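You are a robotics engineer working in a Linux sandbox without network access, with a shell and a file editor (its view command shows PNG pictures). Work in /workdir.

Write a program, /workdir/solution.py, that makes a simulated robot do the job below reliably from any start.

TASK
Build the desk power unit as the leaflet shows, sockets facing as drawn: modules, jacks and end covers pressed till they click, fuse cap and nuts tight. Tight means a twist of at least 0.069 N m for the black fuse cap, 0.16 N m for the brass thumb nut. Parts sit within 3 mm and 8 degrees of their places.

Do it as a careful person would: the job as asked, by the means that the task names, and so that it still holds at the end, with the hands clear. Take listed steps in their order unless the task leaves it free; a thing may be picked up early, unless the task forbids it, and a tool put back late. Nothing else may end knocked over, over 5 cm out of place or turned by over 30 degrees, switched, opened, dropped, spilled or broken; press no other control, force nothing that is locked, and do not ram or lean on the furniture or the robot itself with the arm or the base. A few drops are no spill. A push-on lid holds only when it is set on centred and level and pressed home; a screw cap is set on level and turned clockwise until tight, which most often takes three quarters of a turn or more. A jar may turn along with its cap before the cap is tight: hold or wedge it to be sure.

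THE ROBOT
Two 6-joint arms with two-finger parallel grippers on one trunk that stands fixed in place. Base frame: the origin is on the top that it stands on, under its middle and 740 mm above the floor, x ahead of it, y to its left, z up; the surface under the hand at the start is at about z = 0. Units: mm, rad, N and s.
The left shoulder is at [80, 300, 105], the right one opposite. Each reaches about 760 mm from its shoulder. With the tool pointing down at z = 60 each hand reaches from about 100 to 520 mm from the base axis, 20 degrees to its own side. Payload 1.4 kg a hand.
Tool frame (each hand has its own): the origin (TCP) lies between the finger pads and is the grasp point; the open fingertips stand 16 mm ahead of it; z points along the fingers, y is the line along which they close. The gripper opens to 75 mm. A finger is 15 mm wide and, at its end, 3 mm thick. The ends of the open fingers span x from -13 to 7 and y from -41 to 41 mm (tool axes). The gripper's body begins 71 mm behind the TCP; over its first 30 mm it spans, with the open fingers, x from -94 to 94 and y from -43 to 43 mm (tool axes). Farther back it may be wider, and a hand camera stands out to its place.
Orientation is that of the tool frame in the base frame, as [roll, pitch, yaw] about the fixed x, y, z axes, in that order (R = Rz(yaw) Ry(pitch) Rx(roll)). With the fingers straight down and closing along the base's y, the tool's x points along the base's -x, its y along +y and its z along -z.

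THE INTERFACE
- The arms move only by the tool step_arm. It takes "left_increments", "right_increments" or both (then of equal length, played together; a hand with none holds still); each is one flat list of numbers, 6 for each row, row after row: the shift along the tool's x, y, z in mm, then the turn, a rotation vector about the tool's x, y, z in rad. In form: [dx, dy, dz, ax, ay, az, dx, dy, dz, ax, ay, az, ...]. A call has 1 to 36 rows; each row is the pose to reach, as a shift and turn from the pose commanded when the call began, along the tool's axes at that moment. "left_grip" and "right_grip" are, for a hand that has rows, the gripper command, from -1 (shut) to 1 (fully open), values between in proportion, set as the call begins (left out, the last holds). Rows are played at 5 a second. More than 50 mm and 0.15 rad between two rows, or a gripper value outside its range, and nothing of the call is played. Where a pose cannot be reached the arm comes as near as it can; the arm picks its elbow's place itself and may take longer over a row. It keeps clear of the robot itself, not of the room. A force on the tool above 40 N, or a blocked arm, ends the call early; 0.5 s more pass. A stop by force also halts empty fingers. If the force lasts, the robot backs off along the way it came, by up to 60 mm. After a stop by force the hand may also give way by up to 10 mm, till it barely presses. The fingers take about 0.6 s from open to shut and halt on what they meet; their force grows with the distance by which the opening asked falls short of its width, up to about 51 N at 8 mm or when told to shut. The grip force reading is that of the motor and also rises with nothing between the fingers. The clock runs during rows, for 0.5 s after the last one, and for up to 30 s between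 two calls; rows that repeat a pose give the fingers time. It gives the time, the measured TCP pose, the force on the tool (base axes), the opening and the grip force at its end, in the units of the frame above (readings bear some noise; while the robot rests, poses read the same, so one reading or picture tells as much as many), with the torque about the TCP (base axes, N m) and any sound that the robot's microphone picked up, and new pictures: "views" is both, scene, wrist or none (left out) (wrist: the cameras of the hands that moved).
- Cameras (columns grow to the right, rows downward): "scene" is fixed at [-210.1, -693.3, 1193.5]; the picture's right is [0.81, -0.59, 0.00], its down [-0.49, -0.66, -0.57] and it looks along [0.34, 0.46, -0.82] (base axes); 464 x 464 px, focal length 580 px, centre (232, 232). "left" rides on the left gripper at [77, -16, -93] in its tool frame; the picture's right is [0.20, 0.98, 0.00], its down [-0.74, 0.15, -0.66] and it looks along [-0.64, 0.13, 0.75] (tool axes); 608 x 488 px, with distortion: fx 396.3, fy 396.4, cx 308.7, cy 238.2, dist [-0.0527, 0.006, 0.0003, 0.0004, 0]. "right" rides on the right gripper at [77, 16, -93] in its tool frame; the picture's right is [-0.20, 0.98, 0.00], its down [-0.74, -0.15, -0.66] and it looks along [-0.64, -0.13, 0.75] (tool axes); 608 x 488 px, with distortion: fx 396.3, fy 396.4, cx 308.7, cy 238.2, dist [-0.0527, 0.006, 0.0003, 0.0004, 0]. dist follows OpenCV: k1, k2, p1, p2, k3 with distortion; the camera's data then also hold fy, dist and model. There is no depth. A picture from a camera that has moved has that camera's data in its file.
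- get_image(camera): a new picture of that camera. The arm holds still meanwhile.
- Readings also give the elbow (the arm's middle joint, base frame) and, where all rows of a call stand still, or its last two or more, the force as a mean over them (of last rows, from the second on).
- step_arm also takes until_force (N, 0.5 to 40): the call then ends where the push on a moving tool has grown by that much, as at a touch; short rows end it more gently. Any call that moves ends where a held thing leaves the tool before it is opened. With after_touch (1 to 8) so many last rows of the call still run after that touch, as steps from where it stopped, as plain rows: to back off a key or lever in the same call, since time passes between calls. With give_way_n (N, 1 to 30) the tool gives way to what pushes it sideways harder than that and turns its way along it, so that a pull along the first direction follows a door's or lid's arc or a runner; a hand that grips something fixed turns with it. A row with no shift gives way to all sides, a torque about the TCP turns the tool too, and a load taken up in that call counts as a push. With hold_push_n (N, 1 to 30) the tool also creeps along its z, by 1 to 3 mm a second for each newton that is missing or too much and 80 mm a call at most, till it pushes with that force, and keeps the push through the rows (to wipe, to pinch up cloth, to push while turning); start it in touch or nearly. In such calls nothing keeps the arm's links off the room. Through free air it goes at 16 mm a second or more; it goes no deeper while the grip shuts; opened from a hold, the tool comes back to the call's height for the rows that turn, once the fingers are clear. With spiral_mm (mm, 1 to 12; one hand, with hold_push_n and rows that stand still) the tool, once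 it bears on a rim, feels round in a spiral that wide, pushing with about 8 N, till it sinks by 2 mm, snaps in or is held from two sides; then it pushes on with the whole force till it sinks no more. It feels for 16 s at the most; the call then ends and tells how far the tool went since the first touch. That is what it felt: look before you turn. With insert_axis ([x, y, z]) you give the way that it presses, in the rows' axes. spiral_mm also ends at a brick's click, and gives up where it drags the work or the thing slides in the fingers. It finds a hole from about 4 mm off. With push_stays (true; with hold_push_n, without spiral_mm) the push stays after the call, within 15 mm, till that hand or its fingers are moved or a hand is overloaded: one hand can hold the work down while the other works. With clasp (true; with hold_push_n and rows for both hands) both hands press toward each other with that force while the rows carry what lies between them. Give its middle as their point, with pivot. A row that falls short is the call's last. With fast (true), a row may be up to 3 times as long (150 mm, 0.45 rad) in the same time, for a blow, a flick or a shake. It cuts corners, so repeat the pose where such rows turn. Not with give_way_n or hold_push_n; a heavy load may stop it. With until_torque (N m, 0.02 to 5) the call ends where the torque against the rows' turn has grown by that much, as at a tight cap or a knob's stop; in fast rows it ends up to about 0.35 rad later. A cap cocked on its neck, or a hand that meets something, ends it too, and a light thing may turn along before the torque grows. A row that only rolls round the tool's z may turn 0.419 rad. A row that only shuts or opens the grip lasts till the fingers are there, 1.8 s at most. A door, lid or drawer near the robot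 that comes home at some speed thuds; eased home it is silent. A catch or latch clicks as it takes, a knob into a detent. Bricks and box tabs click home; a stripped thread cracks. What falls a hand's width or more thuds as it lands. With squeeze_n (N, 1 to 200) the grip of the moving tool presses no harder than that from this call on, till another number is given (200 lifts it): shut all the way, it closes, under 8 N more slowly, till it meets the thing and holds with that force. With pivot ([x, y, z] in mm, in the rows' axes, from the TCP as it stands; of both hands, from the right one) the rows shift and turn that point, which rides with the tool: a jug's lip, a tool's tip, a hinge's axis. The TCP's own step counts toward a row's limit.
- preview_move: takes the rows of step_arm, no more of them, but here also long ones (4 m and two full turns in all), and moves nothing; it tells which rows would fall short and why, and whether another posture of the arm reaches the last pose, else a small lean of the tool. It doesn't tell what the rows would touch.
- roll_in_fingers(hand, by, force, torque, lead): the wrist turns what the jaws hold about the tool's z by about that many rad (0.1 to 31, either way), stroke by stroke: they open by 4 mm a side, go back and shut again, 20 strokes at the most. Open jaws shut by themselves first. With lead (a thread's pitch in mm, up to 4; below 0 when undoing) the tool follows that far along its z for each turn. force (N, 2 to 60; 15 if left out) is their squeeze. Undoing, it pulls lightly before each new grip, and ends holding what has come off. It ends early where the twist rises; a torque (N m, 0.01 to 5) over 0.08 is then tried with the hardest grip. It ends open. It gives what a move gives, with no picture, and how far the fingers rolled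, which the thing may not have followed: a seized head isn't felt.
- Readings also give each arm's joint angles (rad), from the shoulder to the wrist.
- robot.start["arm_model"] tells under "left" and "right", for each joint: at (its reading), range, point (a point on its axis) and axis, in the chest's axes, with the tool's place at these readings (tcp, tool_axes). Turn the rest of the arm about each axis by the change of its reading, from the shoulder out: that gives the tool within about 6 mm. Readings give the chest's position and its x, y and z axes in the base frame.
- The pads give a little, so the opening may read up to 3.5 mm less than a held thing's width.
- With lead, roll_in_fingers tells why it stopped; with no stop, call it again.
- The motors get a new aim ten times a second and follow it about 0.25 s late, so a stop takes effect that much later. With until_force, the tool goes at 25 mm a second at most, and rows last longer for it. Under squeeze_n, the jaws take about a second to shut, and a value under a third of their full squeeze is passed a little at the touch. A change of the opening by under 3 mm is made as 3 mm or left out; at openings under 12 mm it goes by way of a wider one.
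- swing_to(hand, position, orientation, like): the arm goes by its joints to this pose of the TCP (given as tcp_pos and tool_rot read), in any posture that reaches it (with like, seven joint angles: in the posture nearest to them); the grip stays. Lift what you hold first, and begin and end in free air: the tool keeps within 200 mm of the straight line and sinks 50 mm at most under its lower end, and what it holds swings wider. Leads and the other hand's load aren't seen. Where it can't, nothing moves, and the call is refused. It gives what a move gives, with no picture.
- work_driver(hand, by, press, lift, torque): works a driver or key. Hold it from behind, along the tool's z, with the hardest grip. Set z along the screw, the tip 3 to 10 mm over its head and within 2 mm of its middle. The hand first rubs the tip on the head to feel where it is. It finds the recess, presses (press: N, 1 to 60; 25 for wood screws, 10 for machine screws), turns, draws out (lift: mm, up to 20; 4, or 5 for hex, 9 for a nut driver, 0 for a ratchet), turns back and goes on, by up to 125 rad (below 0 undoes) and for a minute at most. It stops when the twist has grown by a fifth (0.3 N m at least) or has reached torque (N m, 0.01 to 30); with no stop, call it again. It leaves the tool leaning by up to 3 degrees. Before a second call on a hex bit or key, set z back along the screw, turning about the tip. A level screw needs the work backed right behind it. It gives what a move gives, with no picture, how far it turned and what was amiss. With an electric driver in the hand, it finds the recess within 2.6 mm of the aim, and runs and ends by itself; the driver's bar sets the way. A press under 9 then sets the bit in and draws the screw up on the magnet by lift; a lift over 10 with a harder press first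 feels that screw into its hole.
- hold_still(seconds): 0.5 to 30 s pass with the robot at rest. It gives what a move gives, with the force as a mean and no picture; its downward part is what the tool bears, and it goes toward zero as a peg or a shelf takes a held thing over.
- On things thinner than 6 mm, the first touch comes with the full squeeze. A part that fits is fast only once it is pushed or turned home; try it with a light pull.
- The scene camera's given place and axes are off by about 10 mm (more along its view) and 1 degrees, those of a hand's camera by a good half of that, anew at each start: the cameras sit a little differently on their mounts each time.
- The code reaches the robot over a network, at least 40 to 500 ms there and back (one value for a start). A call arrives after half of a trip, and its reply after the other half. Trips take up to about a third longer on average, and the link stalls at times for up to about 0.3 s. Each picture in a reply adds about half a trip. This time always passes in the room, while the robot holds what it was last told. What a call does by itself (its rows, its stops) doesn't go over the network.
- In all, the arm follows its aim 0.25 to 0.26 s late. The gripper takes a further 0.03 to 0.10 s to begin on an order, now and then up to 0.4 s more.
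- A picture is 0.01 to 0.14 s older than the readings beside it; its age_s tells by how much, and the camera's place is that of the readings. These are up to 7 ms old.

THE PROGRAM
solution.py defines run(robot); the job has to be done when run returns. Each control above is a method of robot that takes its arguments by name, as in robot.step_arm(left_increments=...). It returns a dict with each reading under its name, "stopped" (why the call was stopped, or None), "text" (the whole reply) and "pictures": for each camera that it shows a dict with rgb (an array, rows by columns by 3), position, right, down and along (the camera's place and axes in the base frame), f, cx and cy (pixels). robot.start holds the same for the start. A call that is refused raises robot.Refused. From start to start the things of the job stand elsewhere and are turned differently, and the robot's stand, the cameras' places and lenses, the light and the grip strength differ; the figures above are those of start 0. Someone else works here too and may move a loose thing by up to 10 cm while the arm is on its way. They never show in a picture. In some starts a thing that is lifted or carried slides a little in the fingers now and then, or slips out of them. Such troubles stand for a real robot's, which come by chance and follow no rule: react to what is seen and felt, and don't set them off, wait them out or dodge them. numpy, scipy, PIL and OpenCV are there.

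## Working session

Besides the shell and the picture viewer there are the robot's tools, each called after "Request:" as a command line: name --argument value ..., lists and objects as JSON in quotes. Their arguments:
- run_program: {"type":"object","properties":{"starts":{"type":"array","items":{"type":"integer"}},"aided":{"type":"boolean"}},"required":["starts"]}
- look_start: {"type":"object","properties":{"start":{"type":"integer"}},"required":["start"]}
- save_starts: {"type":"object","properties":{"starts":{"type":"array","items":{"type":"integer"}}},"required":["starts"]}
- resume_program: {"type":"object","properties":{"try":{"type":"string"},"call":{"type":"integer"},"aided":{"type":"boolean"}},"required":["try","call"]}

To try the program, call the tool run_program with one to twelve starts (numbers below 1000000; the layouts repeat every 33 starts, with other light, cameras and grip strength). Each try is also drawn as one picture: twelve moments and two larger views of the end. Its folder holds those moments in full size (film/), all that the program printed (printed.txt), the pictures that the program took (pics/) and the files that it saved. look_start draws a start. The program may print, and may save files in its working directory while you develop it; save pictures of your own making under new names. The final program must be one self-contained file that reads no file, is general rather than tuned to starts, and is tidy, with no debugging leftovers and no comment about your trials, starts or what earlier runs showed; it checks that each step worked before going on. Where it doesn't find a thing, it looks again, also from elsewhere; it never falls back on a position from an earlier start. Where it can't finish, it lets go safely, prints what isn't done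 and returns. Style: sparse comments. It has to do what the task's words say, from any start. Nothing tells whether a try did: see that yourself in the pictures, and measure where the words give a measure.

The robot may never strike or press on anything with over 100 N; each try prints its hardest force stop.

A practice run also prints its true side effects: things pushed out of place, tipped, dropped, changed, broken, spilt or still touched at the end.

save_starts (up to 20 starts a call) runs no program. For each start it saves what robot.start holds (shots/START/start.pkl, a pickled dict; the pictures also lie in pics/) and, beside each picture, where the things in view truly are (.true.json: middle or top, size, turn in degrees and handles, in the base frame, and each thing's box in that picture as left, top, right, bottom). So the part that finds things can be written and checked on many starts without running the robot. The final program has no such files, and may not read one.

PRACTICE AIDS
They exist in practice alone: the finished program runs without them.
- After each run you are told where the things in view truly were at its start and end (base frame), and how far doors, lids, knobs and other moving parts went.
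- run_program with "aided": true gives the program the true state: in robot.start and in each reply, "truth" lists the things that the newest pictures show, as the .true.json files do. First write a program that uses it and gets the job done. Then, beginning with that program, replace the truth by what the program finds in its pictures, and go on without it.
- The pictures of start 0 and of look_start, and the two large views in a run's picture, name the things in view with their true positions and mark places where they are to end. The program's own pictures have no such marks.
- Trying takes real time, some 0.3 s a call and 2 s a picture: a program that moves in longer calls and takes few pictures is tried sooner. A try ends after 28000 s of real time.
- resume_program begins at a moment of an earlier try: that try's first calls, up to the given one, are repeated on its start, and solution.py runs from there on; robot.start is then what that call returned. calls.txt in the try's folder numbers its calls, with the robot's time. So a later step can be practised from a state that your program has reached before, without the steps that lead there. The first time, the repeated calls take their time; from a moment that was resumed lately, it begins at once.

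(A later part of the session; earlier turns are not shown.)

```bash
cd /workdir; cat src/70_route.py src/75_hands.py src/80_job.py
```

```text
# ---------------------------------------------------------------- choosing grasps

NEVER = 99.
SOLE = SPHERES[np.unique(np.argmax(Rotation.random(600, 0).apply(UP) @ SPHERES[:, :3].T + SPHERES[:, 3], 1))]


class Grasps:
    """All ways to hold a kind of part: tool poses in its frame with the fingertips just far enough over it."""

    def __init__(self, kind):
        shape, rows = kind.shape, []
        wide = shape.points[np.abs(shape.points[:, 1]) > shape.high[1] - 0.01, 2]
        low, high = np.r_[shape.low[:2], max(wide.min(), kind.grip)], np.r_[shape.high[:2], wide.max()]
        for axis, sign, angle in itertools.product(kind.axes, BOTH, np.arange(0, 360, 7.5) * DEG):
            y = sign * np.eye(3)[axis]
            z = rot(y * angle) @ (np.eye(3)[0] if axis == 2 else -UP)
            centre = np.where(y, shape.centre, (low + high) / 2)
            entry = np.min((high - low) / 2 / (np.abs(z) + 1e-6))
            bite = np.clip(0.75 * entry, min(8.5, entry + 2), 13)
            at = pose(np.c_[np.cross(y, z), y, z], centre + (bite - entry - TIP) * z)
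            rows += [(spin @ at, (shape.high - shape.low)[axis], max(min(2 * entry - 1, 22) - bite, 0))
                     for spin in (spins(12)[:6] if kind.round else [np.eye(4)])]
        self.poses, self.widths, self.deeper = (np.array(column) for column in zip(*rows))


def headroom(tools, widths):
    """How far the hand is above the top."""
    heights = tools[:, 2, :3] @ SOLE[:, :3].T + np.outer(tools[:, 2, 1] * widths / 2, SOLE[:, 4]) - SOLE[:, 3]
    return heights.min(1) + tools[:, 2, 3]


def strain(arm, tools, widths, world=None, ignore=()):
    """How unwelcome each tool pose is, counted in set-downs; without a world only reach and the top count."""
    costs, widths = np.full(len(tools), NEVER, np.float32), np.broadcast_to(widths, len(tools))
    q, margin = arm.solve(tools)
    good = np.flatnonzero((margin > 0.02) & (np.abs(tools[:, 2, 1]) < 0.17))
    margin = np.minimum(margin[good], arm.solve(shift(z=12) @ tools[good])[1] + 0.02)
    above = headroom(tools[good], widths[good])
    costs[good] = np.where((margin > 0.02) & (above > 0.8), np.interp(margin, (0.02, 0.08, 0.2), (1.5, 0.25, 0))
                           + np.interp(above, (0.8, 2, 4), (1.5, 0.15, 0)) + 0.3 * (1 - tools[good, 2, 2] ** 2), NEVER)
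    good = np.flatnonzero(costs < NEVER)
    if world and len(good):
        room = world.room(arm, q[good], widths[good], ignore, parked=True)
        costs[good] += np.interp(room, (0, 0.5, 2.5, 5, ROOMY), (NEVER, 4, 0.6, 0.2, 0))
    return costs


class Route:
    """The cheapest chains of grasps and set-downs that bring a part to one of its goals."""

    def __init__(self, world, arms, body, goals, lean):
        self.world, self.arms, self.body, self.goals, self.lean = world, arms, body, goals, lean
        self.grasps, kind = Grasps(body.kind), body.kind
        self.final = np.array([np.min([self.closing(arm, goal @ self.grasps.poses, self.grasps.widths) for goal in goals], 0)
                               for arm in arms])
        places, fees = [], []
        for (spot, room), rest in itertools.product(self.spots(), kind.rests):
            upright = abs(rest[2, 2]) > 0.9
            for yaw in spins(12)[:max(12 // len(kind.twins), 1) if upright else 12]:
                places.append(shift(*spot) @ yaw @ rest)
                fees.append(1 + 6 / room + (rest[2, 2] < 0.9) * (2 if kind.round else 0.2 + 0.3 * (abs(rest[2, 0]) < 0.9)))
        self.places, self.fees, self.checked = np.array(places), np.float32(fees), np.zeros(len(places), bool)
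        self.costs = np.array([self.at(place) for place in places])

    def spots(self):
        """Free spots of the top, well spread over the arms' reach, each with the room round the part."""
        world, found = self.world, []
        others = [b for b in world.bodies if b is not self.body] + [world.stand]
        room = np.minimum(world.distance(SPOTS + 3 * UP, others, 300), at_cells(world.inside, SPOTS)) - self.body.shape.radius
        reach = np.array([norm((SPOTS - base)[:, :2]) for base in BASES.values()])
        for count, off in [(8, reach.max(0) - 380)] + [(6, np.abs(r - 310) - 70) for r in reach]:
            worth = np.where((room > 10) & (at_cells(world.top, SPOTS) > 0) & (SPOTS[:, 0] > 30),
                             np.minimum(room, 70) - 0.5 * np.maximum(off, 0), -1e3)
            for _ in range(count):
                best = np.argmax(worth)
                found += [(SPOTS[best], room[best])] * int(worth[best] > -1e3)
                worth[norm(SPOTS - SPOTS[best]) < 65] = -1e3
        return found or [(np.zeros(3), 1e-3)]

    def closing(self, arm, tools, widths):
        lean = np.arccos(np.clip(-tools[:, 2, 2], -1, 1))
        costs = strain(arm, np.where((lean < 2.2 * self.lean)[:, None, None], tools, np.eye(4)), widths, self.world, [self.body])
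        return costs + (lean / self.lean) ** 2

    def at(self, place, world=None):
        """The strain of each arm with each grasp when the part lies there."""
        tools, widths = place @ self.grasps.poses, self.grasps.widths
        costs = np.full((len(self.arms), len(tools)), NEVER, np.float32)
        level = (np.abs(tools[:, 2, 1]) < 0.17) & (tools[:, 2, 2] < -0.4)
        costs[:, level] = [strain(arm, tools[level], widths[level], world, [self.body]) for arm in self.arms]
        return costs

    def solve(self, choose):
        """Calls `choose` with the cost to go from each place and from each grasp, till its whole chain is checked."""
        while True:
            held = self.final
            for _ in range(4):
                onward = (self.costs + held).min((1, 2)) + self.fees + 0.25 * ~self.checked
                held = np.minimum(self.final, (self.costs + onward[:, None, None]).min(0))
            cost, choice, place, grasp = choose(onward, held)
            chain = []
            while len(chain) < 5:
                if place is not None:
                    chain.append(place)
                    grasp = np.unravel_index(np.argmin(self.costs[place] + held), held.shape)
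                if self.final[grasp] <= held[grasp]:
                    break
                place = np.argmin(self.costs[(..., *grasp)] + onward)
            if cost >= NEVER:
                raise Failed(f'no hand can bring the {self.body.kind.name} to its place')
            if self.checked[chain].all():
                return cost, choice, chain
            for place in chain:
                if not self.checked[place]:
                    self.costs[place], self.checked[place] = self.at(self.places[place], self.world), True

    def first_grasp(self, shunned):
        """The arm, the grasp and the width with which to take the part from where it lies."""
        def choose(_, held):
            grasp = np.unravel_index(np.argmin(here + held), held.shape)
            return (here + held)[grasp], grasp, None, grasp

        here, tools = self.at(self.body.pose, self.world), self.body.pose @ self.grasps.poses
        for arm, tool in shunned:
            here[self.arms.index(arm)] += 1.5 * np.exp(-(((tools - tool) * (3, 3, 3, 0.03)) ** 2).sum((1, 2)))
        self.cost, (a, g), self.chain = self.solve(choose)
        arm, width = self.arms[a], self.grasps.widths[g]
        grasps = np.array([self.grasps.poses[g] @ shift(z=z) for z in np.arange(0, self.grasps.deeper[g] + 0.1)])
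        costs = sum(strain(arm, place @ grasps, width, self.world, [self.body])
                    for place in [self.body.pose, *self.places[self.chain[:1]]])
        if not self.chain:
            costs += np.min([self.closing(arm, goal @ grasps, width) for goal in self.goals], 0)
        return arm, grasps[np.argmin(costs - 0.06 * np.arange(len(grasps)))], width

    def next_place(self, arm, width):
        """Where to put the part as this arm now holds it, and whether that is its goal."""
        def choose(onward, _):
            for place in np.argsort(there + onward)[:200]:
                if place == np.argmin(there + onward):
                    there[place] = strain(arm, tools[[place]], width, self.world, [self.body])[0]
            place = np.argmin(there + onward)
            return (there + onward)[place], place, place, None

        direct = self.closing(arm, self.goals @ inv(arm.hold), width)
        if direct.min() > 1.2:
            tools = self.places @ inv(arm.hold)
            there = strain(arm, tools, width)
            try:
                cost, place, _ = self.solve(choose)
                if cost < direct.min() - 0.3:
                    return self.places[place], False
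            except Failed:
                if direct.min() >= NEVER:
                    raise
        return self.goals[np.argmin(direct)], True


# ---------------------------------------------------------------- taking and putting down

IN_FINGERS = np.array([3, 0.5, 3, 0.015, 0.1, 0.015])


def apart(A, B, lever=30.):
    return norm(to_twist(inv(A) @ B) * (1, 1, 1, lever, lever, lever))


class Handler(Mover):
    """Finds parts, takes them and puts them down till a hand holds them as they are needed."""

    def __init__(self, robot):
        super().__init__(robot)
        self.width = self.speed = 0.

    def glide(self, arm, *tools, stride=14., **options):
        """Goes straight through these true poses."""
        way = [arm.aim(between(a, b, share)) for a, b in itertools.pairwise((arm.tool, *tools)) for share in (0.5, 1)]
        rows = paced([arm.read] + way, stride)
        self.play(arm, rows + rows[-1:], **options)

    def settle(self, arm, tool, within=0.6):
        for _ in range(3):
            if apart(arm.tool, tool, arm.held.shape.radius if arm.held else 30) > within:
                self.glide(arm, tool)
        if apart(arm.tool, tool) > 3.5:
            raise Failed(f'the {arm.side} hand does not get to its place')

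    def rise(self, arm, height, **options):
        self.glide(arm, arm.raised(arm.tool, min(height, 12)), arm.raised(arm.tool, height), **options)

    def make_way(self, arm):
        for other in self.rig.arms:
            if other is not arm:
                self.park(other)

    def look(self, arm):
        view = self.picture(arm)
        if arm.held:
            self.see_load(arm, view)
        self.world.locate(view)
        return view

    def see_load(self, arm, view):
        """Finds how the held part sits in the fingers, and hides it from the rest of the fitting."""
        body, tool, tries = arm.held, arm.tool, []
        if not -4.5 < arm.gap - self.width < 3.5:
            raise Failed(f'the {body.kind.name} is not in the fingers as it should be')
        for x, z in (0, 0), (0, 5), (0, -5), (5, 0), (-5, 0):
            body.place(tool @ shift(x, 0, z) @ arm.hold)
            body.loosen(IN_FINGERS, tool[:3, :3])
            traces = fit([(view, body)], self.world.bodies, (18, 9, 4))
            tries.append((sum(t.support() for t in traces), inv(tool) @ body.pose))
            if tries[-1][0] > 0.8:
                break
        support, arm.hold = max(tries, key=lambda pair: pair[0])
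        body.place(tool @ arm.hold)
        body.score = support
        if support < 0.4:
            raise Failed(f'the {body.kind.name} has shifted in the fingers')
        view.hand.append((body.shape, inv(view.pose) @ body.pose))
        view.labels[view.cover([(body.shape, body.pose)], 5)] = HIDDEN

    def inspect(self, body, view):
        """Takes a close look at a lying part. Returns whether it is what and where it was believed to be."""
        world, before, centre = self.world, body.pose, body.centre
        scene = [b for b in near(world.bodies, centre, 150) if b is not body]
        guesses = [body]
        if body.kind in LOOSE:
            guesses += [Body(body.kind, shift(*centre) @ spin @ shift(*-centre) @ before) for spin in spins(4)[1:]]
            guesses += [guess for blob in blobs(view, unexplained(view, scene))
                        if blob.alone > 0.7 and norm(blob.spot - centre) < 30 for guess in likely(blob, LOOSE)]
        rivals = compare(guesses, [view], scene, (12, 6, 3))
        best = max(rivals, key=lambda pair: pair[0] + 0.04 * (pair[1] is body))[1] if rivals else None
        world.loose.remove(body)
        if best:
            best.merit, best.score = 1., rivals[0][0]
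            world.loose.append(best)
        return best is body and apart(before, body.pose) < 8

    def find(self, kind):
        world, views = self.world, []
        for attempt in range(20):
            if kind is FUSE and not attempt and not world.lying(FUSE):
                world.loose.append(Body(FUSE, self.find(BLOCK).pose @ shift(z=5.2)))
            if world.lying(kind):
                return sorted(world.lying(kind), key=lambda b: -b.score)[0]
            if attempt % 10 == 0:
                world.seen[:] = 0
            views.append(self.scout(world.interest(), self.rig.arms))
            world.locate(views[-1])
            world.revise(views)
            world.note(views[-1])
        raise Failed(f'the {kind.name} is nowhere to be seen')

    def take(self, arm, body, grasp, width):
        self.make_way(arm)
        self.travel(arm, arm.raised(body.pose @ grasp, 42), width + 2 * SPARE, 'wrist')
        view = self.look(arm)
        if not self.inspect(body, view):
            self.world.revise([view])
            return False
        tool = body.pose @ grasp
        self.glide(arm, arm.raised(tool, 12), tool, stride=10)
        self.settle(arm, tool, 1.2)
        self.wait(arm, 5, 0, squeeze_n=15 if body.kind is FUSE else 30)
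        self.world.loose.remove(body)
        hold = inv(arm.tool) @ body.pose
        arm.held, arm.hold, self.width = body, shift(y=-apply(hold, grasp[:3, 3])[1]) @ hold, width
        self.rise(arm, 45, views='wrist')
        self.see_load(arm, self.picture(arm))
        return True

    def let_go(self, arm):
        body, arm.held = arm.held, None
        body.place(arm.tool @ arm.hold)
        self.wait(arm, 2, self.width + 2 * SPARE)
        return body

    def put(self, arm, place):
        self.travel(arm, arm.raised(place @ inv(arm.hold), 25), views='wrist')
        self.look(arm)
        tool = place @ inv(arm.hold)
        self.glide(arm, arm.raised(tool, 12), shift(z=0.3) @ tool, stride=7)
        self.settle(arm, tool, 1.2)
        body = self.let_go(arm)
        body.place(shift(*(body.centre - apply(place, body.shape.centre))[:2]) @ place)
        self.world.loose.append(body)
        self.rise(arm, 45)

    def fetch(self, kind, goals, lean):
        """Returns the arm that holds the part ready for one of the goals, and that goal."""
        shunned, body = [], None
        for _ in range(14):
            body = body if body in self.world.loose else self.find(kind)
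            route = Route(self.world, self.rig.arms, body, goals, lean)
            arm, grasp, width = route.first_grasp(shunned)
            tool = body.pose @ grasp
            try:
                if self.take(arm, body, grasp, width):
                    place, ready = route.next_place(arm, width)
                    if ready:
                        return arm, place
                    self.put(arm, place)
            except Failed as trouble:
                print('trying again:', trouble)
                shunned.append((arm, tool))
                self.recover(arm)
        raise Failed(f'the {kind.name} could not be taken as it is needed')

    def recover(self, arm):
        if arm.held:
            if arm.gap > 3:
                self.glide(arm, shift(z=2 - self.lowest(arm, arm.joints[None])[0]) @ arm.tool)
            self.let_go(arm)
        self.rise(arm, 45)


# ---------------------------------------------------------------- the job

class Step:
    """One part's place in the housing's frame, how far above it the part enters, and how it is made fast."""

    def __init__(self, kind, x, z, entry, finish=None, lean=20.):
        self.kind, self.seat, self.entry, self.finish, self.lean = kind, shift(x, 0, z), entry, finish, lean * DEG


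BAYS = (WALLS[:-1] + WALLS[1:]) / 2
STEPS = ([Step(kind, x, FLOOR, RIM - FLOOR, 'press') for kind, x in zip(MODULES, BAYS)]
         + [Step(kind, BAYS[7] + x, FLOOR + TOP - 18, 18, 'press') for kind, x in zip(JACKS, PORTS.values())]
         + [Step(FUSE, BAYS[1], 52 - 20, 20), Step(CAP, BAYS[1], FLOOR + TOP, 6.2, 'screw', 8),
            Step(FRAME, 0, RIM, STUD_TOP - RIM, lean=25)]
         + [Step(NUT, s * STUD_X, RIM + 16.7, 8.8, 'screw', 8) for s in BOTH]
         + [Step(COVER, s * TONGUE_X, PLATE, TONGUE_TOP - PLATE, 'press') for s in BOTH])


class Builder(Handler):
    def seat(self, step):
        return self.world.built[0].pose @ step.seat

    def set_in(self, step):
        kind, half = step.kind, step.entry / 2
        arm, goal = self.fetch(kind, shift(z=half) @ self.seat(step) @ kind.twins[::1 + kind.round], step.lean)
        goal = shift(z=-half) @ goal

        def tool(height):
            return shift(z=height) @ goal @ inv(arm.hold)

        self.travel(arm, arm.raised(tool(step.entry), 14), views='wrist')
        self.look(arm)
        for _ in range(3):
            self.glide(arm, tool(step.entry + 3), stride=6, views='wrist')
            self.look(arm)
            if apart(arm.tool, tool(step.entry + 3), kind.shape.radius) < 1.5:
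                break
        heights = np.arange(0, half + 1)
        room = self.world.room(arm, arm.solve(np.array([tool(h) for h in heights]))[0], self.width, [arm.held])
        self.glide(arm, tool(step.entry + 1), tool(step.entry - 5), stride=2, views='wrist')
        self.look(arm)
        self.glide(arm, tool(heights[np.argmax(np.minimum(room, 1.5))]), stride=3, views='wrist')
        self.look(arm)
        self.world.built.append(self.let_go(arm))
        self.rise(arm, 30, views='wrist')
        return arm, self.world.built[-1]

    def height(self, arm, body, step):
        """How far a built-in part stands above its seat, by sight."""
        view = self.picture(arm)
        self.world.built.remove(body)
        view.hand.append((body.shape, inv(view.pose) @ body.pose))
        self.world.locate(view)
        view.hand.pop()
        self.world.built.append(body)
        tries, seat = [], pose(body.pose[:3, :3], self.seat(step)[:3, 3])
        for z in np.arange(-8, step.entry + 3, 3):
            body.place(shift(z=z) @ seat)
            body.loosen((0.3, 0.3, 3, 0.02, 0.02, 0.02))
            traces = fit([(view, body)], self.world.bodies, (6, 3))
            tries.append((sum(t.support() for t in traces), body.pose))
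        body.score, at = max(tries, key=lambda pair: pair[0])
        body.place(at)
        return at[2, 3] - seat[2, 3]

    def press(self, arm, body, step):
        top = min(body.shape.high[2], TOP)
        gap = 10 if body.kind in JACKS else 33
        tools = np.array([shift(z=body.pose[2, 3] - self.seat(step)[2, 3] + top) @ self.seat(step) @ spin @ pose(DOWN) @ turn(y=lean) @ shift(z=-TIP - 3)
                          for spin in spins(2) for lean in np.arange(-20, 21, 5) * DEG])
        tool = tools[np.argmin(strain(arm, tools, gap) + 10 * (1 + tools[:, 2, 2]))]
        self.travel(arm, shift(z=10) @ tool, gap) if apart(arm.tool, tool, 60) > 50 else self.wait(arm, 2, gap)
        self.glide(arm, shift(z=6) @ tool, tool)
        self.wait(arm, 14, hold_push_n=28)
        self.glide(arm, arm.raised(tool, 20), views='wrist')
        return self.height(arm, body, step)
```

```bash
cd /workdir; cat src/dev.py src/x4.py; cat tmp/lib.py tmp/sub.py; ls tmp | head -100
```

```text
# ================= development harness
import pickle, time, os, sys, traceback, glob, resource
cv2.setNumThreads(1)
np.set_printoptions(precision=2, suppress=True, linewidth=200)
_G = globals()
def _named():
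    d = {}
    for n, v in list(_G.items()):
        if isinstance(v, type) and v.__module__ == Kind.__module__: d['c' + n] = v
    ks = LOOSE + [HOUSING, FRAME, STAND, FUSE]
    for k in ks: d['k' + k.name] = k; d['s' + k.name] = k.shape
    for s in BOTH: d[f'kf{s}'] = FINGERS[s]; d[f'sf{s}'] = FINGERS[s].shape
    for i, s in enumerate([PALM, HAND] + LINKS): d[f'sx{i}'] = s
    return d
def save_state(obj, path):
    ids = {id(v): n for n, v in _named().items()}
    class P(pickle.Pickler):
        def persistent_id(self, o): return 'robot' if isinstance(o, (Tap, Replay)) else ids.get(id(o))
    import gzip
    with gzip.open(path, 'wb', 1) as f: P(f).dump(obj)
def load_state(path, robot=None):
    d = _named(); d['robot'] = robot
    class U(pickle.Unpickler):
        def persistent_load(self, n): return d[n]
    import gzip
    return U(gzip.open(path, 'rb')).load()
def pack(r):
    r = dict(r); r['pictures'] = {k: dict(p, rgb=cv2.imencode('.png', np.uint8(p['rgb']))[1]) for k, p in r.get('pictures', {}).items()}
    return r
def unpack(r):
    r = dict(r); r['pictures'] = {k: dict(p, rgb=cv2.imdecode(p['rgb'], 1)) for k, p in r['pictures'].items()}
    return r
def read_log(folder):
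    L = []
    with open(folder + '/log.pkl', 'rb') as f:
        try:
            while True: L.append(pickle.load(f))
        except EOFError: return L
USUAL = ('time_s', 'left_', 'right_', 'left joints', 'right joints', 'chest ', 'picture', 'stops so far', 'truth')
class Tap:
    def __init__(s, robot, n=0):
        s.robot, s.start, s.n, s.Refused = robot, robot.start, n, robot.Refused
        s.f = open('log.pkl', 'wb'); pickle.dump((n, 'start', {}, pack(s.start)), s.f)
    def __getattr__(s, name):
        def call(**kw):
            try: r = getattr(s.robot, name)(**kw)
            except s.Refused as e:
                print('REFUSED', name, e); raise
            s.n += 1; pickle.dump((s.n, name, kw, pack(r)), s.f); s.f.flush()
            odd = [l for l in r['text'].split('\n') if not l.startswith(USUAL) and l.strip()]
            if odd: print(f'   [{s.n}]', ' | '.join(odd)[:400])
            return r
        return call
class Replay:
    class Refused(Exception): pass
    class End(BaseException): pass
    def __init__(s, folder, n=None, last=1e9):
        s.L = {e[0]: e for e in read_log(folder)}; s.n = min(s.L) if n is None else n; s.start = unpack(s.L[s.n][3]); s.last = last
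    def __getattr__(s, name):
        def call(**kw):
            s.n += 1
            if s.n not in s.L or s.n > s.last: raise s.End()
            return unpack(s.L[s.n][3])
        return call
def draw(view, traces, k=1, text=''):
    im = (255 * np.clip(view.rgb[..., ::-1] / 230, 0, 1) ** .7).astype(np.uint8)
    im = cv2.resize(im, None, fx=k, fy=k, interpolation=cv2.INTER_CUBIC)
    for t in traces:
        px = view.project(apply(t.body.pose, t.points)); tr = t.match(.9)[1] if hasattr(t, 'found') else np.ones(len(px))
        for p, w in zip(px, tr): cv2.circle(im, tuple(int(v) for v in ((p + .5) * k - .5) * 16), 14, (0, 255, 0) if w > .5 else (0, 0, 255), -1, cv2.LINE_AA, 4)
    im = im[::-1, ::-1].copy(); cv2.putText(im, text, (4, 16), 0, .5, (0, 255, 255), 1)
    return im
def tw(M): return to_twist(M) * [1, 1, 1, 57.3, 57.3, 57.3]
def checkpoint(b, tag=''):
    if isinstance(b.rig.robot, Tap):
        save_state(b, f'ck_{b.rig.robot.n}.pkl')
    print(f'== checkpoint {b.rig.robot.n} {tag} t={b.rig.reply["time_s"]} cpu={time.process_time():.0f} mem={resource.getrusage(0).ru_maxrss // 1024}')
def resume(robot):
    """the state saved at the moment that robot.start shows"""
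    best = None
    for f in sorted(glob.glob(open('/workdir/tmp/resume.txt').read().strip())):
        b = load_state(f); r = b.rig.reply
        d = sum(np.abs(np.array(r[k]) - robot.start[k]).sum() for k in ('left_tcp_pos', 'right_tcp_pos', 'time_s'))
        if best is None or d < best[0]: best = d, f, b
    d, f, b = best
    print('resume', f, round(d, 1))
    b.rig.robot = Tap(robot, int(f.split('_')[-1][:-4])); b.rig.reply = robot.start
    return b
def _wrap(cls, name, after):
    f = getattr(cls, name)
    def g(self, *a, **k):
        pre = after(self, *a, **k); next(pre)
        r = f(self, *a, **k)
        try: pre.send(r)
        except StopIteration: pass
        return r
    setattr(cls, name, g)
def _n(arm): return arm.rig.robot.n
def snap(view, bodies, tag):
    if not isinstance(view.arm.rig.robot, Tap) and not os.environ.get('SNAP'): return
    hand = view.hand; view.hand = [h for h in hand if not any(h[0] is b.shape for b in bodies)]
    T = [t for t in (Trace(view, b, bodies) for b in in_sight(view, bodies, 400)) if len(t.edge) > 3]
    for t in T: t.search(3)
    view.hand = hand
    cv2.imwrite(os.environ.get('SNAP', '') + f'v{_n(view.arm):03d}.jpg', draw(view, T, text=f'{_n(view.arm)} {tag}'), [1, 88])
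def _look(self, arm):
    yield_ = yield
    print(f'  {_n(arm)} look {arm.side[0]} slack', arm.slack * [1, 1, 1, 57, 57, 57])
    snap(yield_, self.world.bodies + [arm.held] * bool(arm.held), 'look')
def _load(self, arm, view):
    h = arm.hold; yield
    c = shift(*arm.held.shape.centre); d = tw(arm.hold @ inv(h)); d[:3] = (arm.hold @ c - h @ c)[:3, 3]
    print(f'  {_n(arm)} load gap {arm.gap - self.width:.1f} sup {arm.held.score:.2f} moved', d)
    snap(view, self.world.bodies + [arm.held], 'load')
def _glide(self, arm, *tools, **k):
    yield
    r = self.rig.reply
    print(f'  {_n(arm)} glide', arm.tool[:3, 3].round(1), 'miss', (arm.tool - tools[-1])[:3, 3].round(1), tw(arm.tool @ inv(tools[-1]))[3:].round(1), 'F', r[arm.side + '_wrist_force'])
def _wait(self, arm, *a, **k):
    t = arm.tool; yield
    r = self.rig.reply
    print(f'  {_n(arm)} wait', a, k, 'moved', (arm.tool - t)[:3, 3].round(1), 'gap', arm.gap, r[arm.side + '_gripper_force'], 'F', r[arm.side + '_wrist_force'])
def _inspect(self, body, view):
    p = body.pose; r = yield
    print(f'  {_n(view.arm)} inspect {body.kind.name}', r, tw(inv(p) @ body.pose), self.world.loose[-1].kind.name, round(self.world.loose[-1].score, 2))
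def _first(self, shunned):
    r = yield; t = self.body.pose @ r[1]
    print(f' take {self.body.kind.name} at', self.body.centre.round(), f'up {self.body.pose[2, 2]:.1f} {r[0].side} tilt {np.arcsin(t[2, 0]) / DEG:.0f} w {r[2]:.0f} cost {self.cost:.1f} via', [self.places[p][:2, 3].round().tolist() for p in self.chain])
def _put(self, arm, place):
    print(' put', place[:3, 3].round(), f'up {place[2, 2]:.1f} tilt {np.arcsin((place @ inv(arm.hold))[2, 0]) / DEG:.0f}'); yield
def _height(self, arm, body, step):
    r = yield
    print(f'  {_n(arm)} HEIGHT {body.kind.name}', np.round(r, 1), 'sup', round(body.score, 2), (inv(self.seat(step)) @ body.pose)[:3, 3].round(1), 'slack', arm.slack * [1, 1, 1, 57, 57, 57])
    v = self.picture(arm); snap(v, self.world.bodies, 'height')
if not os.environ.get('QUIET'):
    for c, n, f in ((Handler, 'look', _look), (Handler, 'see_load', _load), (Handler, 'glide', _glide), (Mover, 'wait', _wait), (Handler, 'inspect', _inspect),
                    (Route, 'first_grasp', _first), (Handler, 'put', _put), (Builder, 'height', _height)): _wrap(c, n, f)
class Log:
    def __enter__(s): s.out = sys.stdout; sys.stdout = open('trace.txt', 'w', buffering=1)
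    def __exit__(s, *e):
        if e[0]: traceback.print_exc(file=sys.stdout); print(repr(e[1]), file=s.out)
        sys.stdout = s.out; return True


def run(robot):
    with Log():
        b = Builder(Tap(robot))
        views = b.survey()
        print('views', len(views), [(k.name, b.world.short_of(k)) for k in LOOSE + [FRAME, HOUSING] if b.world.short_of(k)])
        del views
        checkpoint(b)
        for i in (1, 2, 7, 9):
            step = STEPS[i]
            arm, body = b.set_in(step)
            b.height(arm, body, step)
            b.press(arm, body, step)
            checkpoint(b, step.kind.name)
import os
os.environ['OMP_NUM_THREADS']=os.environ['OPENBLAS_NUM_THREADS']='1'
import pickle,glob,json,time,sys
for f in sorted(glob.glob('/workdir/src/[0-9]*.py'))+['/workdir/src/dev.py']: exec(compile(open(f).read(),f,'exec'))
def pose_of(r,h): return pose(Rotation.from_euler('xyz',r[h+'_tool_rot']).as_matrix(),r[h+'_tcp_pos'])
def sheet(ims,c,f='/workdir/tmp/m.png',k=1):
    ims=list(ims)
    while len(ims)%c: ims.append(ims[0]*0)
    g=np.vstack([np.hstack(ims[i:i+c]) for i in range(0,len(ims),c)])
    cv2.imwrite(f,cv2.resize(g,None,fx=k,fy=k,interpolation=cv2.INTER_AREA))
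LC=np.uint8([(0,0,0),(110,140,110),(80,100,80),(50,50,50),(140,140,140),(255,255,255),(0,0,255),(0,128,255),(0,255,255),(0,255,0),(255,0,0),(255,0,200)])
def plan_view(w,text=''):
    im=np.zeros(CELLS+(3,),np.uint8);im[w.inside>0]=(70,90,70);im[(w.votes>.3)]+=np.uint8((40,50,40));im[(w.votes<-.3)&(w.inside<0)]=(0,0,70)
    for b in [w.stand]+w.bodies:
        for s,p in zip(b.shape.solids,b.shape.paints[b.shape.starts]): fill(im,cells(apply(b.pose,s)),tuple(PALETTE[p][::-1]*1.25))
    im=im[::-1,::-1][50:-50,40:-40].copy();cv2.putText(im,text,(4,26),0,1,(0,255,255),2)
    return im
def sub(f,a,b,n=1):
    import glob
    f=glob.glob(f'/workdir/src/{f}*.py')[0]
    s=open(f).read(); assert s.count(a)>=1,(f,a); open(f,'w').write(s.replace(a,b) if n==0 else s.replace(a,b,n))
def cut(f,a,b,new):
    import glob
    f=glob.glob(f'/workdir/src/{f}*.py')[0]
    s=open(f).read(); i=s.index(a); j=s.index(b,i+1) if b else len(s); open(f,'w').write(s[:i]+new+s[j:])
a.py
crop.py
dims.py
dry.py
dry2.py
e1.py
e2.py
err.pkl
fing.py
g.py
lib.py
ls.py
m.png
m2.png
maps.py
mos.py
mos0.png
mos1.png
mos2.png
mounts.pkl
o1.txt
o2.txt
p1.py
p2.py
p3.py
p4.py
p5.py
ps.txt
q1.py
q2.py
s0
s11
s17
scene0.png
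scene1.png
scene2.png
scene3.png
sub.py
sv.py
sv0.pkl
sv1.pkl
sv11.pkl
sv3.pkl
tr.py
truth.pkl
v.py
w0.py
w1.pkl
w1.py
w2.pkl
w2.py
w2_old.pkl
```

```bash
cd /workdir; ls -la; which git; mkdir -p /workdir/bak; tar czf bak/src_$(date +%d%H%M).tgz src tmp/*.py; cat runs/010_start11/trace.txt | cut -c1-220
```

```text
total 136
drwxr-xr-x  8 agent agent  4096 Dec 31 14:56 .
drwxr-xr-x 22 root  root   4096 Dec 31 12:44 ..
-rw-r--r--  1 agent agent    46 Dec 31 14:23 .gitignore
-rwxr-xr-x  1 agent agent   195 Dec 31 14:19 mk
drwxr-xr-x  2 agent agent  4096 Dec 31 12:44 pics
drwxr-xr-x 36 agent agent  4096 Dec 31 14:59 runs
drwxr-xr-x 37 agent agent  4096 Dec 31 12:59 shots
-rw-r--r--  1 agent agent 94061 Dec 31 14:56 solution.py
drwxr-xr-x  2 agent agent  4096 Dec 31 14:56 src
drwxr-xr-x  3 agent agent  4096 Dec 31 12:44 start0
drwxr-xr-x  5 agent agent  4096 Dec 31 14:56 tmp
views 28 [('switch module', 1), ('charger module', -1)]
== checkpoint 34  t=140.9 cpu=25 mem=177
 take fuse module at [245. 518.  23.] up 1.0 left tilt 0 w 21 cost 0.0 via []
  36 look l slack [ 0.29 -0.99 -0.5   0.1  -0.08  0.31]
  36 inspect fuse module True [ 0.   -0.    0.    0.    0.   -0.01] fuse module 1.1
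  37 glide [243.9 518.4  38.4] miss [ 0.5 -0.   0. ] [-0.1 -0.2 -0.1] F [0.3, -0.2, 0.9]
  38 wait (5, 0) {'squeeze_n': 30} moved [ 0.3  0.6 -0.4] gap 21.0 28.0 F [-0.8, 0.0, 0.2]
  39 glide [244.2 519.   82.9] miss [-0.  -0.  -0.1] [ 0. -0. -0.] F [-0.7, -0.5, -1.0]
  39 load gap -0.3 sup 0.90 moved [-1.39  0.51 -0.6   0.03 -0.27  0.23]
  40 load gap -0.3 sup 0.88 moved [ 0.1  -0.04 -0.17 -0.02 -0.03  0.15]
  40 look l slack [ 0.26 -0.66 -0.13 -0.12  0.02 -0.05]
  41 glide [282.8 293.5  67.5] miss [-0.8  0.1 -0.5] [-0.1  0.1  0.1] F [-0.1, -0.5, 0.4]
  41 load gap -0.3 sup 0.88 moved [-0.13  0.03  0.25  0.05  0.26  0.  ]
  41 look l slack [ 0.1  -0.85 -0.15 -0.2  -0.09 -0.17]
  42 glide [283.8 293.3  59.9] miss [ 0.4 -0.  -0.3] [0.2 0.  0.1] F [-0.2, 0.6, 1.2]
  42 load gap -0.3 sup 0.89 moved [ 0.36 -0.02 -0.26 -0.15  0.48 -0.12]
  42 look l slack [ 0.04 -0.58 -0.28 -0.15 -0.04 -0.21]
  43 glide [283.  292.8  47.7] miss [-0.6 -0.6  3.5] [ 0.1  0.2 -0. ] F [0.1, -0.1, 13.5]
  43 load gap -0.3 sup 0.91 moved [ 0.05 -0.06 -0.13  0.17 -0.25  0.01]
  43 look l slack [-0.15 -0.04 -0.89 -0.15 -0.2  -0.3 ]
  44 wait (2, np.float64(33.3)) {} moved [-0.2  0.1  0.3] gap 33.0 0.0 F [-0.9, 0.7, 1.3]
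  45 glide [283.6 293.7  73.4] miss [ 0.6  0.2 -5.3] [ 0.   0.1 -0.1] F [0.7, -0.6, -0.8]
  45 HEIGHT fuse module 5.3 sup 0.92 [-0.1 -0.1  5.3] slack [-0.14 -0.32  0.15 -0.15 -0.09 -0.26]
  47 glide [285.2 293.8  69.3] miss [ 1.2 -0.1  0.2] [-0.1 -0.  -0.3] F [-0.5, 0.3, 1.4]
   [48] heard: snap
  48 wait (14,) {'hold_push_n': 28} moved [ -3.    1.2 -10.7] gap 33.0 0.1 F [3.0, -5.9, 30.0]
  49 glide [286.7 293.5  82.1] miss [ 2.7 -0.3 -7.1] [-0.  -0.3  0.2] F [-2.1, -1.3, -0.9]
  49 HEIGHT fuse module 0.3 sup 0.98 [-0.2 -0.3  0.3] slack [-0.64  0.04 -0.5   0.28  0.18  0.15]
== checkpoint 49 fuse module t=180.8 cpu=29 mem=177
 take white socket at [297. 433.  20.] up 1.0 left tilt 0 w 45 cost 0.0 via []
  50 look l slack [-0.22  0.07 -0.86 -0.04  0.18 -0.24]
  50 inspect white socket True [-0.   -0.    0.    0.    0.    0.01] white socket 1.35
  51 glide [298.  433.6  38.3] miss [ 0.4  0.4 -0.1] [0.  0.1 0.2] F [-0.2, 1.0, 0.4]
  52 wait (5, 0) {'squeeze_n': 30} moved [-0.7 -0.5 -0.3] gap 44.5 28.3 F [-1.4, -0.5, -0.6]
  53 glide [297.9 433.7  81.8] miss [ 0.5  0.6 -1.2] [ 0.   0.  -0.1] F [2.4, 2.6, -1.3]
  53 load gap -0.5 sup 0.89 moved [ 0.94  0.54 -0.62  0.27  0.81 -0.25]
  54 load gap -0.5 sup 0.93 moved [-0.04  0.02  0.03 -0.04 -0.2   0.08]
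  54 look l slack [-0.22  0.31 -0.86 -0.13  0.13  0.12]
  55 glide [285.6 260.4  68.6] miss [ 0.9 -0.3  0.5] [ 0.1  0.1 -0.1] F [0.1, -0.5, 0.2]
  55 load gap -0.5 sup 0.95 moved [ 0.02  0.02 -0.   -0.08  0.06 -0.02]
  55 look l slack [-0.55  0.33 -0.78 -0.12  0.16  0.04]
  56 glide [284.2 260.8  60. ] miss [-0.5  0.  -0.1] [0.  0.2 0.1] F [0.7, -0.1, 0.9]
  56 load gap -0.5 sup 0.96 moved [ 0.21 -0.05 -0.23  0.07  0.16  0.02]
  56 look l slack [-0.23  0.32 -0.75 -0.05  0.03  0.08]
  57 glide [284.5 260.6  48.2] miss [-0.2 -0.3  4. ] [-0.  -0.1  0. ] F [-1.2, 1.5, 13.5]
  57 load gap -0.5 sup 0.94 moved [ 0.01 -0.04 -0.02  0.09  0.01  0.04]
  57 look l slack [-0.45  0.29 -1.25  0.09  0.24  0.09]
  58 wait (2, np.float64(57.0)) {} moved [-0.6  0.2 -2.4] gap 57.2 0.1 F [-0.8, 0.0, 5.2]
  59 glide [285.4 260.7  74.1] miss [ 1.5 -0.3 -2.1] [ 0.  -0.1 -0.1] F [-0.5, 0.6, -0.8]
  59 HEIGHT white socket 5.6 sup 0.94 [ 0.5 -0.   5.6] slack [-0.31  0.32 -0.87 -0.21  0.18  0.05]
  61 glide [283.9 260.6  69.1] miss [-0.1  0.5 -0.3] [-0.   0.3  0.2] F [-0.1, -0.7, 0.5]
   [62] heard: snap
  62 wait (14,) {'hold_push_n': 28} moved [ -2.3   1.5 -10.8] gap 33.5 0.1 F [2.9, -6.2, 32.6]
  63 glide [286.7 259.4  80.7] miss [ 2.6 -0.7 -8.7] [-0.  -0.5 -0.2] F [-0.2, 0.9, -2.2]
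  63 HEIGHT white socket -0.6 sup 0.98 [ 0.3 -0.3 -0.6] slack [-0.23 -0.07 -0.35  0.27  0.22  0.03]
== checkpoint 63 white socket t=219.8 cpu=33 mem=177
 take data module at [ 209. -193.   20.] up 1.0 right tilt 22 w 45 cost 1.4 via [[500.0, -340.0]]
  65 look r slack [-0.03  0.41  0.96  0.05 -0.43  0.36]
  65 inspect data module True [-0. -0.  0.  0.  0. -0.] data module 1.4
  66 glide [ 207.2 -190.    37.4] miss [ 0.3  0.7 -0.1] [-0.1  0.1  0.2] F [0.1, -1.0, 0.5]
  67 wait (5, 0) {'squeeze_n': 30} moved [ 0.2 -0.5 -0.8] gap 44.5 26.4 F [-0.1, -0.6, 0.4]
  68 glide [ 207.9 -189.6   81.7] miss [0.5 0.9 0. ] [ 0.1 -0.   0.2] F [-0.1, -1.7, -1.8]
  68 load gap -0.5 sup 0.97 moved [ 0.14 -0.42  0.08  0.08 -0.06  0.26]
 put [ 500. -340.    0.] up 1.0 tilt 23
  69 load gap -0.5 sup 0.98 moved [ 0.01 -0.07  0.06  0.21  0.07  0.08]
  69 look r slack [ 0.21 -0.31  1.29  0.18  0.13  0.04]
  70 glide [ 499.7 -337.    37.9] miss [0.  0.3 0.9] [-0.1  0.1  0.1] F [4.3, 1.1, 2.3]
  71 glide [ 499.4 -338.    37.4] miss [-0.2 -0.7  0.7] [-0.5  0.1  0.1] F [2.1, 1.2, 2.3]
  72 wait (2, np.float64(57.0)) {} moved [-0.1  0.1 -0.9] gap 57.5 0.0 F [-0.5, -0.4, 0.5]
  73 glide [ 500.2 -337.8   79.4] miss [ 0.9  0.1 -2.1] [ 0.   0.  -0.1] F [-0.7, -0.5, -2.5]
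 take data module at [ 500. -341.   20.] up 1.0 right tilt 0 w 45 cost 0.2 via []
  74 look r slack [ 1.76 -0.97  1.76 -0.23 -0.48 -0.14]
  74 inspect data module True [0. 0. 0. 0. 0. 0.] data module 1.05
  75 glide [ 500.2 -341.8   39.9] miss [0.2 0.1 1.5] [ 0.3 -0.2  0.1] F [0.7, 0.3, 1.1]
  76 glide [ 500.2 -341.1   38.2] miss [ 0.2  0.8 -0.2] [ 0.  -0.   0.2] F [-0.1, -0.3, 1.8]
  77 wait (5, 0) {'squeeze_n': 30} moved [ 0.1 -0.1  0. ] gap 44.5 27.1 F [0.7, -0.4, 1.0]
  78 glide [ 499.9 -341.7   81.3] miss [-0.4 -0.5 -1.9] [-0.   0.1 -0. ] F [-1.8, -0.4, -0.9]
  78 load gap -0.5 sup 0.95 moved [-1.38 -0.46 -0.01  0.16 -0.14 -0.1 ]
  79 load gap -0.5 sup 0.93 moved [ 0.12  0.01 -0.1   0.08  0.13  0.04]
  79 look r slack [ 0.78  0.77  0.09  0.09 -0.32 -0.24]
  80 glide [283.   33.9  66.7] miss [-0.7 -0.6 -2.1] [-0.3 -0.1  0.1] F [1.0, 2.7, -0.3]
  80 load gap -0.5 sup 0.95 moved [-0.02 -0.02  0.03 -0.02 -0.03 -0.02]
  80 look r slack [ 0.83  0.81  0.58  0.11 -0.16 -0.14]
  81 glide [284.4  35.4  69.5] miss [0.7 0.9 0.7] [-0.1  0.1 -0.1] F [-1.6, -2.7, -1.7]
  81 load gap -0.5 sup 0.90 moved [ 0.   -0.04  0.01  0.09  0.01  0.  ]
  81 look r slack [ 0.79  0.54  0.34  0.23 -0.29 -0.07]
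  82 glide [283.   33.9  67.6] miss [-0.7 -0.6 -1.2] [-0.3  0.1 -0. ] F [2.0, 3.6, -0.4]
  82 load gap -0.5 sup 0.95 moved [-0.06  0.02  0.04 -0.09 -0.05 -0.  ]
  82 look r slack [ 1.32  0.03  0.54  0.15 -0.18  0.03]
  83 glide [284.6  34.1  61.9] miss [ 0.9 -0.4  1.1] [ 0.5  0.1 -0.2] F [1.4, 1.3, 1.3]
  83 load gap -0.5 sup 0.95 moved [ 0.1  -0.03 -0.07  0.15  0.11  0.01]
  83 look r slack [ 0.91  0.78  0.68  0.12 -0.24 -0.18]
  84 glide [283.3  34.   52. ] miss [-0.4 -0.5  6.9] [ 0.5 -0.3  0. ] F [-1.0, -0.4, 11.2]
  84 load gap -0.5 sup 0.95 moved [-0.   -0.03  0.01  0.09  0.01 -0.  ]
  84 look r slack [ 0.91  0.26 -1.36  0.24 -0.33 -0.11]
  85 wait (2, np.float64(57.0)) {} moved [-0.3 -0.2  0.5] gap 57.5 0.2 F [0.7, 0.9, 0.5]
  86 glide [284.4  35.2  76.1] miss [ 0.9  1.4 -8.4] [-0.4  0.2 -0. ] F [-1.4, -2.2, -1.2]
  86 HEIGHT data module 9.8 sup 0.97 [0.1 0.4 9.8] slack [ 1.13  0.33  0.2   0.11 -0.2  -0.08]
  87 wait (2, 33) {} moved [-0.2  0.1  1.2] gap 32.5 0.0 F [-2.3, -3.3, -1.2]
  88 glide [284.3  32.9  74. ] miss [ 0.2 -0.7  0.4] [-0.4  0.1 -0.3] F [2.2, 4.5, 2.5]
  89 wait (14,) {'hold_push_n': 28} moved [-2.4 -2.5 -9.1] gap 32.5 0.1 F [0.8, 0.7, 28.5]
  90 glide [286.9  37.9  78.2] miss [  2.9   4.4 -15.4] [ 0.2 -0.1  0.1] F [-1.5, -2.3, -0.3]
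  90 HEIGHT data module 7.1 sup 0.96 [-0.2  0.4  7.1] slack [ 2.    0.58 -0.54 -0.01 -0.2  -0.32]
== checkpoint 90 data module t=282.6 cpu=40 mem=177
 take blue jack at [70. 90.  7.] up 0.0 left tilt -45 w 17 cost 4.6 via [[40.0, 540.0]]
  92 look l slack [ 0.11 -1.08 -0.91  0.16 -0.37 -0.03]
  92 inspect blue jack True [ 0.   -0.    0.   -0.01  0.    0.  ] blue jack 1.13
  93 glide [61.9 98.5 18.1] miss [0.3 0.2 0.4] [-0.  -0.2  0.3] F [0.5, 0.3, 1.8]
  94 wait (5, 0) {'squeeze_n': 30} moved [ 0.5 -0.  -1. ] gap 16.0 27.7 F [1.4, 1.7, 0.6]
  95 glide [62.5 97.6 62.2] miss [ 0.  -0.9  0.1] [-0.1  0.1 -0.1] F [1.5, 1.5, -0.3]
  95 load gap -0.7 sup 0.96 moved [ 0.17  0.73  2.75  0.47  6.59 -0.05]
 put [ 40. 540.   0.] up 1.0 tilt 38
  96 load gap -0.7 sup 0.96 moved [-0.19  0.1   0.3  -0.05 -0.06 -0.22]
  96 look l slack [0. 0. 0. 0. 0. 0.]
  97 glide [ 30.1 540.4  29.9] miss [ 0.5 -0.5 -0.3] [0.2 0.  0.3] F [0.8, 0.6, 0.9]
  98 wait (2, np.float64(28.7)) {} moved [-0.3  0.5 -0.6] gap 29.0 0.0 F [1.5, -0.7, 0.0]
  99 glide [ 29.8 540.6  73.1] miss [-0.1 -0.4 -1.1] [-0.1 -0.2  0.1] F [-0.5, 0.1, -1.1]
 take blue jack at [ 41. 540.  16.] up 1.0 left tilt 7 w 17 cost 3.2 via []
  100 look l slack [ 2.72  0.09 -0.12  0.54  0.01  0.08]
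  100 inspect blue jack True [-0.    0.01  0.    0.    0.    0.1 ] blue jack 1.34
  101 glide [ 37.9 539.7  34.9] miss [ 0.5  0.  -0.1] [-0.  -0.1  0.3] F [0.5, -0.9, 1.8]
  102 wait (5, 0) {'squeeze_n': 30} moved [-1.  -0.1 -0.4] gap 16.0 27.6 F [0.2, 0.2, -0.4]
  103 glide [ 37.1 540.   78.7] miss [ 0.3  0.5 -0.8] [ 0.   0.  -0.1] F [-1.1, 0.1, 1.7]
  103 load gap -0.7 sup 0.92 moved [-1.01  0.62 -0.16  0.16  0.76 -0.14]
  105 load gap -0.7 sup 0.96 moved [ 0.53 -0.16 -0.77  0.21  0.19 -0.09]
  105 look l slack [-1.5  -1.02 -1.47  0.19  0.04  0.08]
  106 glide [283.4  65.3  84.6] miss [-0.1  0.6  2.1] [ 0.  -0.1  0. ] F [0.2, -2.1, 5.2]
  106 load gap -0.7 sup 0.95 moved [ 0.44 -0.15 -0.2   0.37  0.87  0.1 ]
  106 look l slack [-4.9  -1.06 -2.37  0.38  1.55 -0.09]
  107 glide [283.2  65.   81.1] miss [-0.4  0.4 -1.1] [ 0.2 -0.1 -0. ] F [1.1, -4.0, 6.7]
  107 load gap -0.7 sup 0.94 moved [ 0.08 -0.05 -0.04  0.19  0.18  0.18]
  107 look l slack [-6.65 -1.18 -4.09  0.77  2.11 -0.45]
  108 glide [283.   63.7  82.9] miss [-0.5 -0.9  0.7] [-0.   0.2  0.1] F [-0.2, -5.0, 7.6]
  108 load gap -0.7 sup 0.93 moved [ 0.17 -0.07 -0.16  0.1   0.17  0.17]
  108 look l slack [-9.12 -1.52 -3.33  0.53  2.68 -0.64]
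  109 glide [282.5  63.3  80.4] miss [-1.1 -1.1  6.3] [-0.7 -0.3 -0.1] F [-0.9, -4.7, 21.8]
  109 load gap -0.7 sup 0.91 moved [-0.33 -0.01  0.22  0.38 -0.27 -0.01]
  109 look l slack [-10.59  -1.34  -4.59   0.19   2.36  -0.61]
  110 glide [282.5  63.7  76. ] miss [-0.9 -0.9  5.7] [-0.8  0.1  0.1] F [-1.9, -6.8, 36.2]
  110 load gap -0.7 sup 0.90 moved [-0.44  0.11  0.16  0.39 -0.01 -0.18]
  110 look l slack [-6.74 -0.69 -7.85 -0.78 -0.02 -0.16]
  111 wait (2, np.float64(28.7)) {} moved [ 1.1  2.5 -9.4] gap 29.0 0.0 F [-3.3, 0.4, 11.3]
  112 glide [286.6  68.3  93.5] miss [ 2.4 -1.6 -6.5] [ 0.  -0.4 -0.3] F [0.2, 1.3, -1.7]
  112 HEIGHT blue jack 17.4 sup 0.33 [ 0.1 -0.1 17.4] slack [-6.22 -0.06 -7.98  1.02  2.13  0.7 ]
  113 wait (2, 10) {} moved [0.4 0.9 1. ] gap 10.0 0.1 F [-0.6, 1.3, 0.2]
  114 glide [284.3  67.4  94.2] miss [ 0.2  0.6 -0.1] [ 0.5 -0.1 -0.2] F [1.4, -2.5, 1.0]
  115 wait (14,) {'hold_push_n': 28} moved [ -5.9  13.6 -27.5] gap 10.5 1.7 F [0.3, 0.1, 27.5]
  116 glide [289.4  54.4 102.3] miss [  5.3 -12.4 -12. ] [-3.7 -0.5 -0.1] F [0.7, -1.8, -0.1]
  116 HEIGHT blue jack 5.5 sup 0.33 [ 0.1 -0.1  5.5] slack [-8.2  -0.18 -6.27  0.54  4.01  0.34]
== checkpoint 116 blue jack t=348.7 cpu=44 mem=177which: no git in (/usr/local/sbin:/usr/local/bin:/usr/sbin:/usr/bin:/sbin:/bin)
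```

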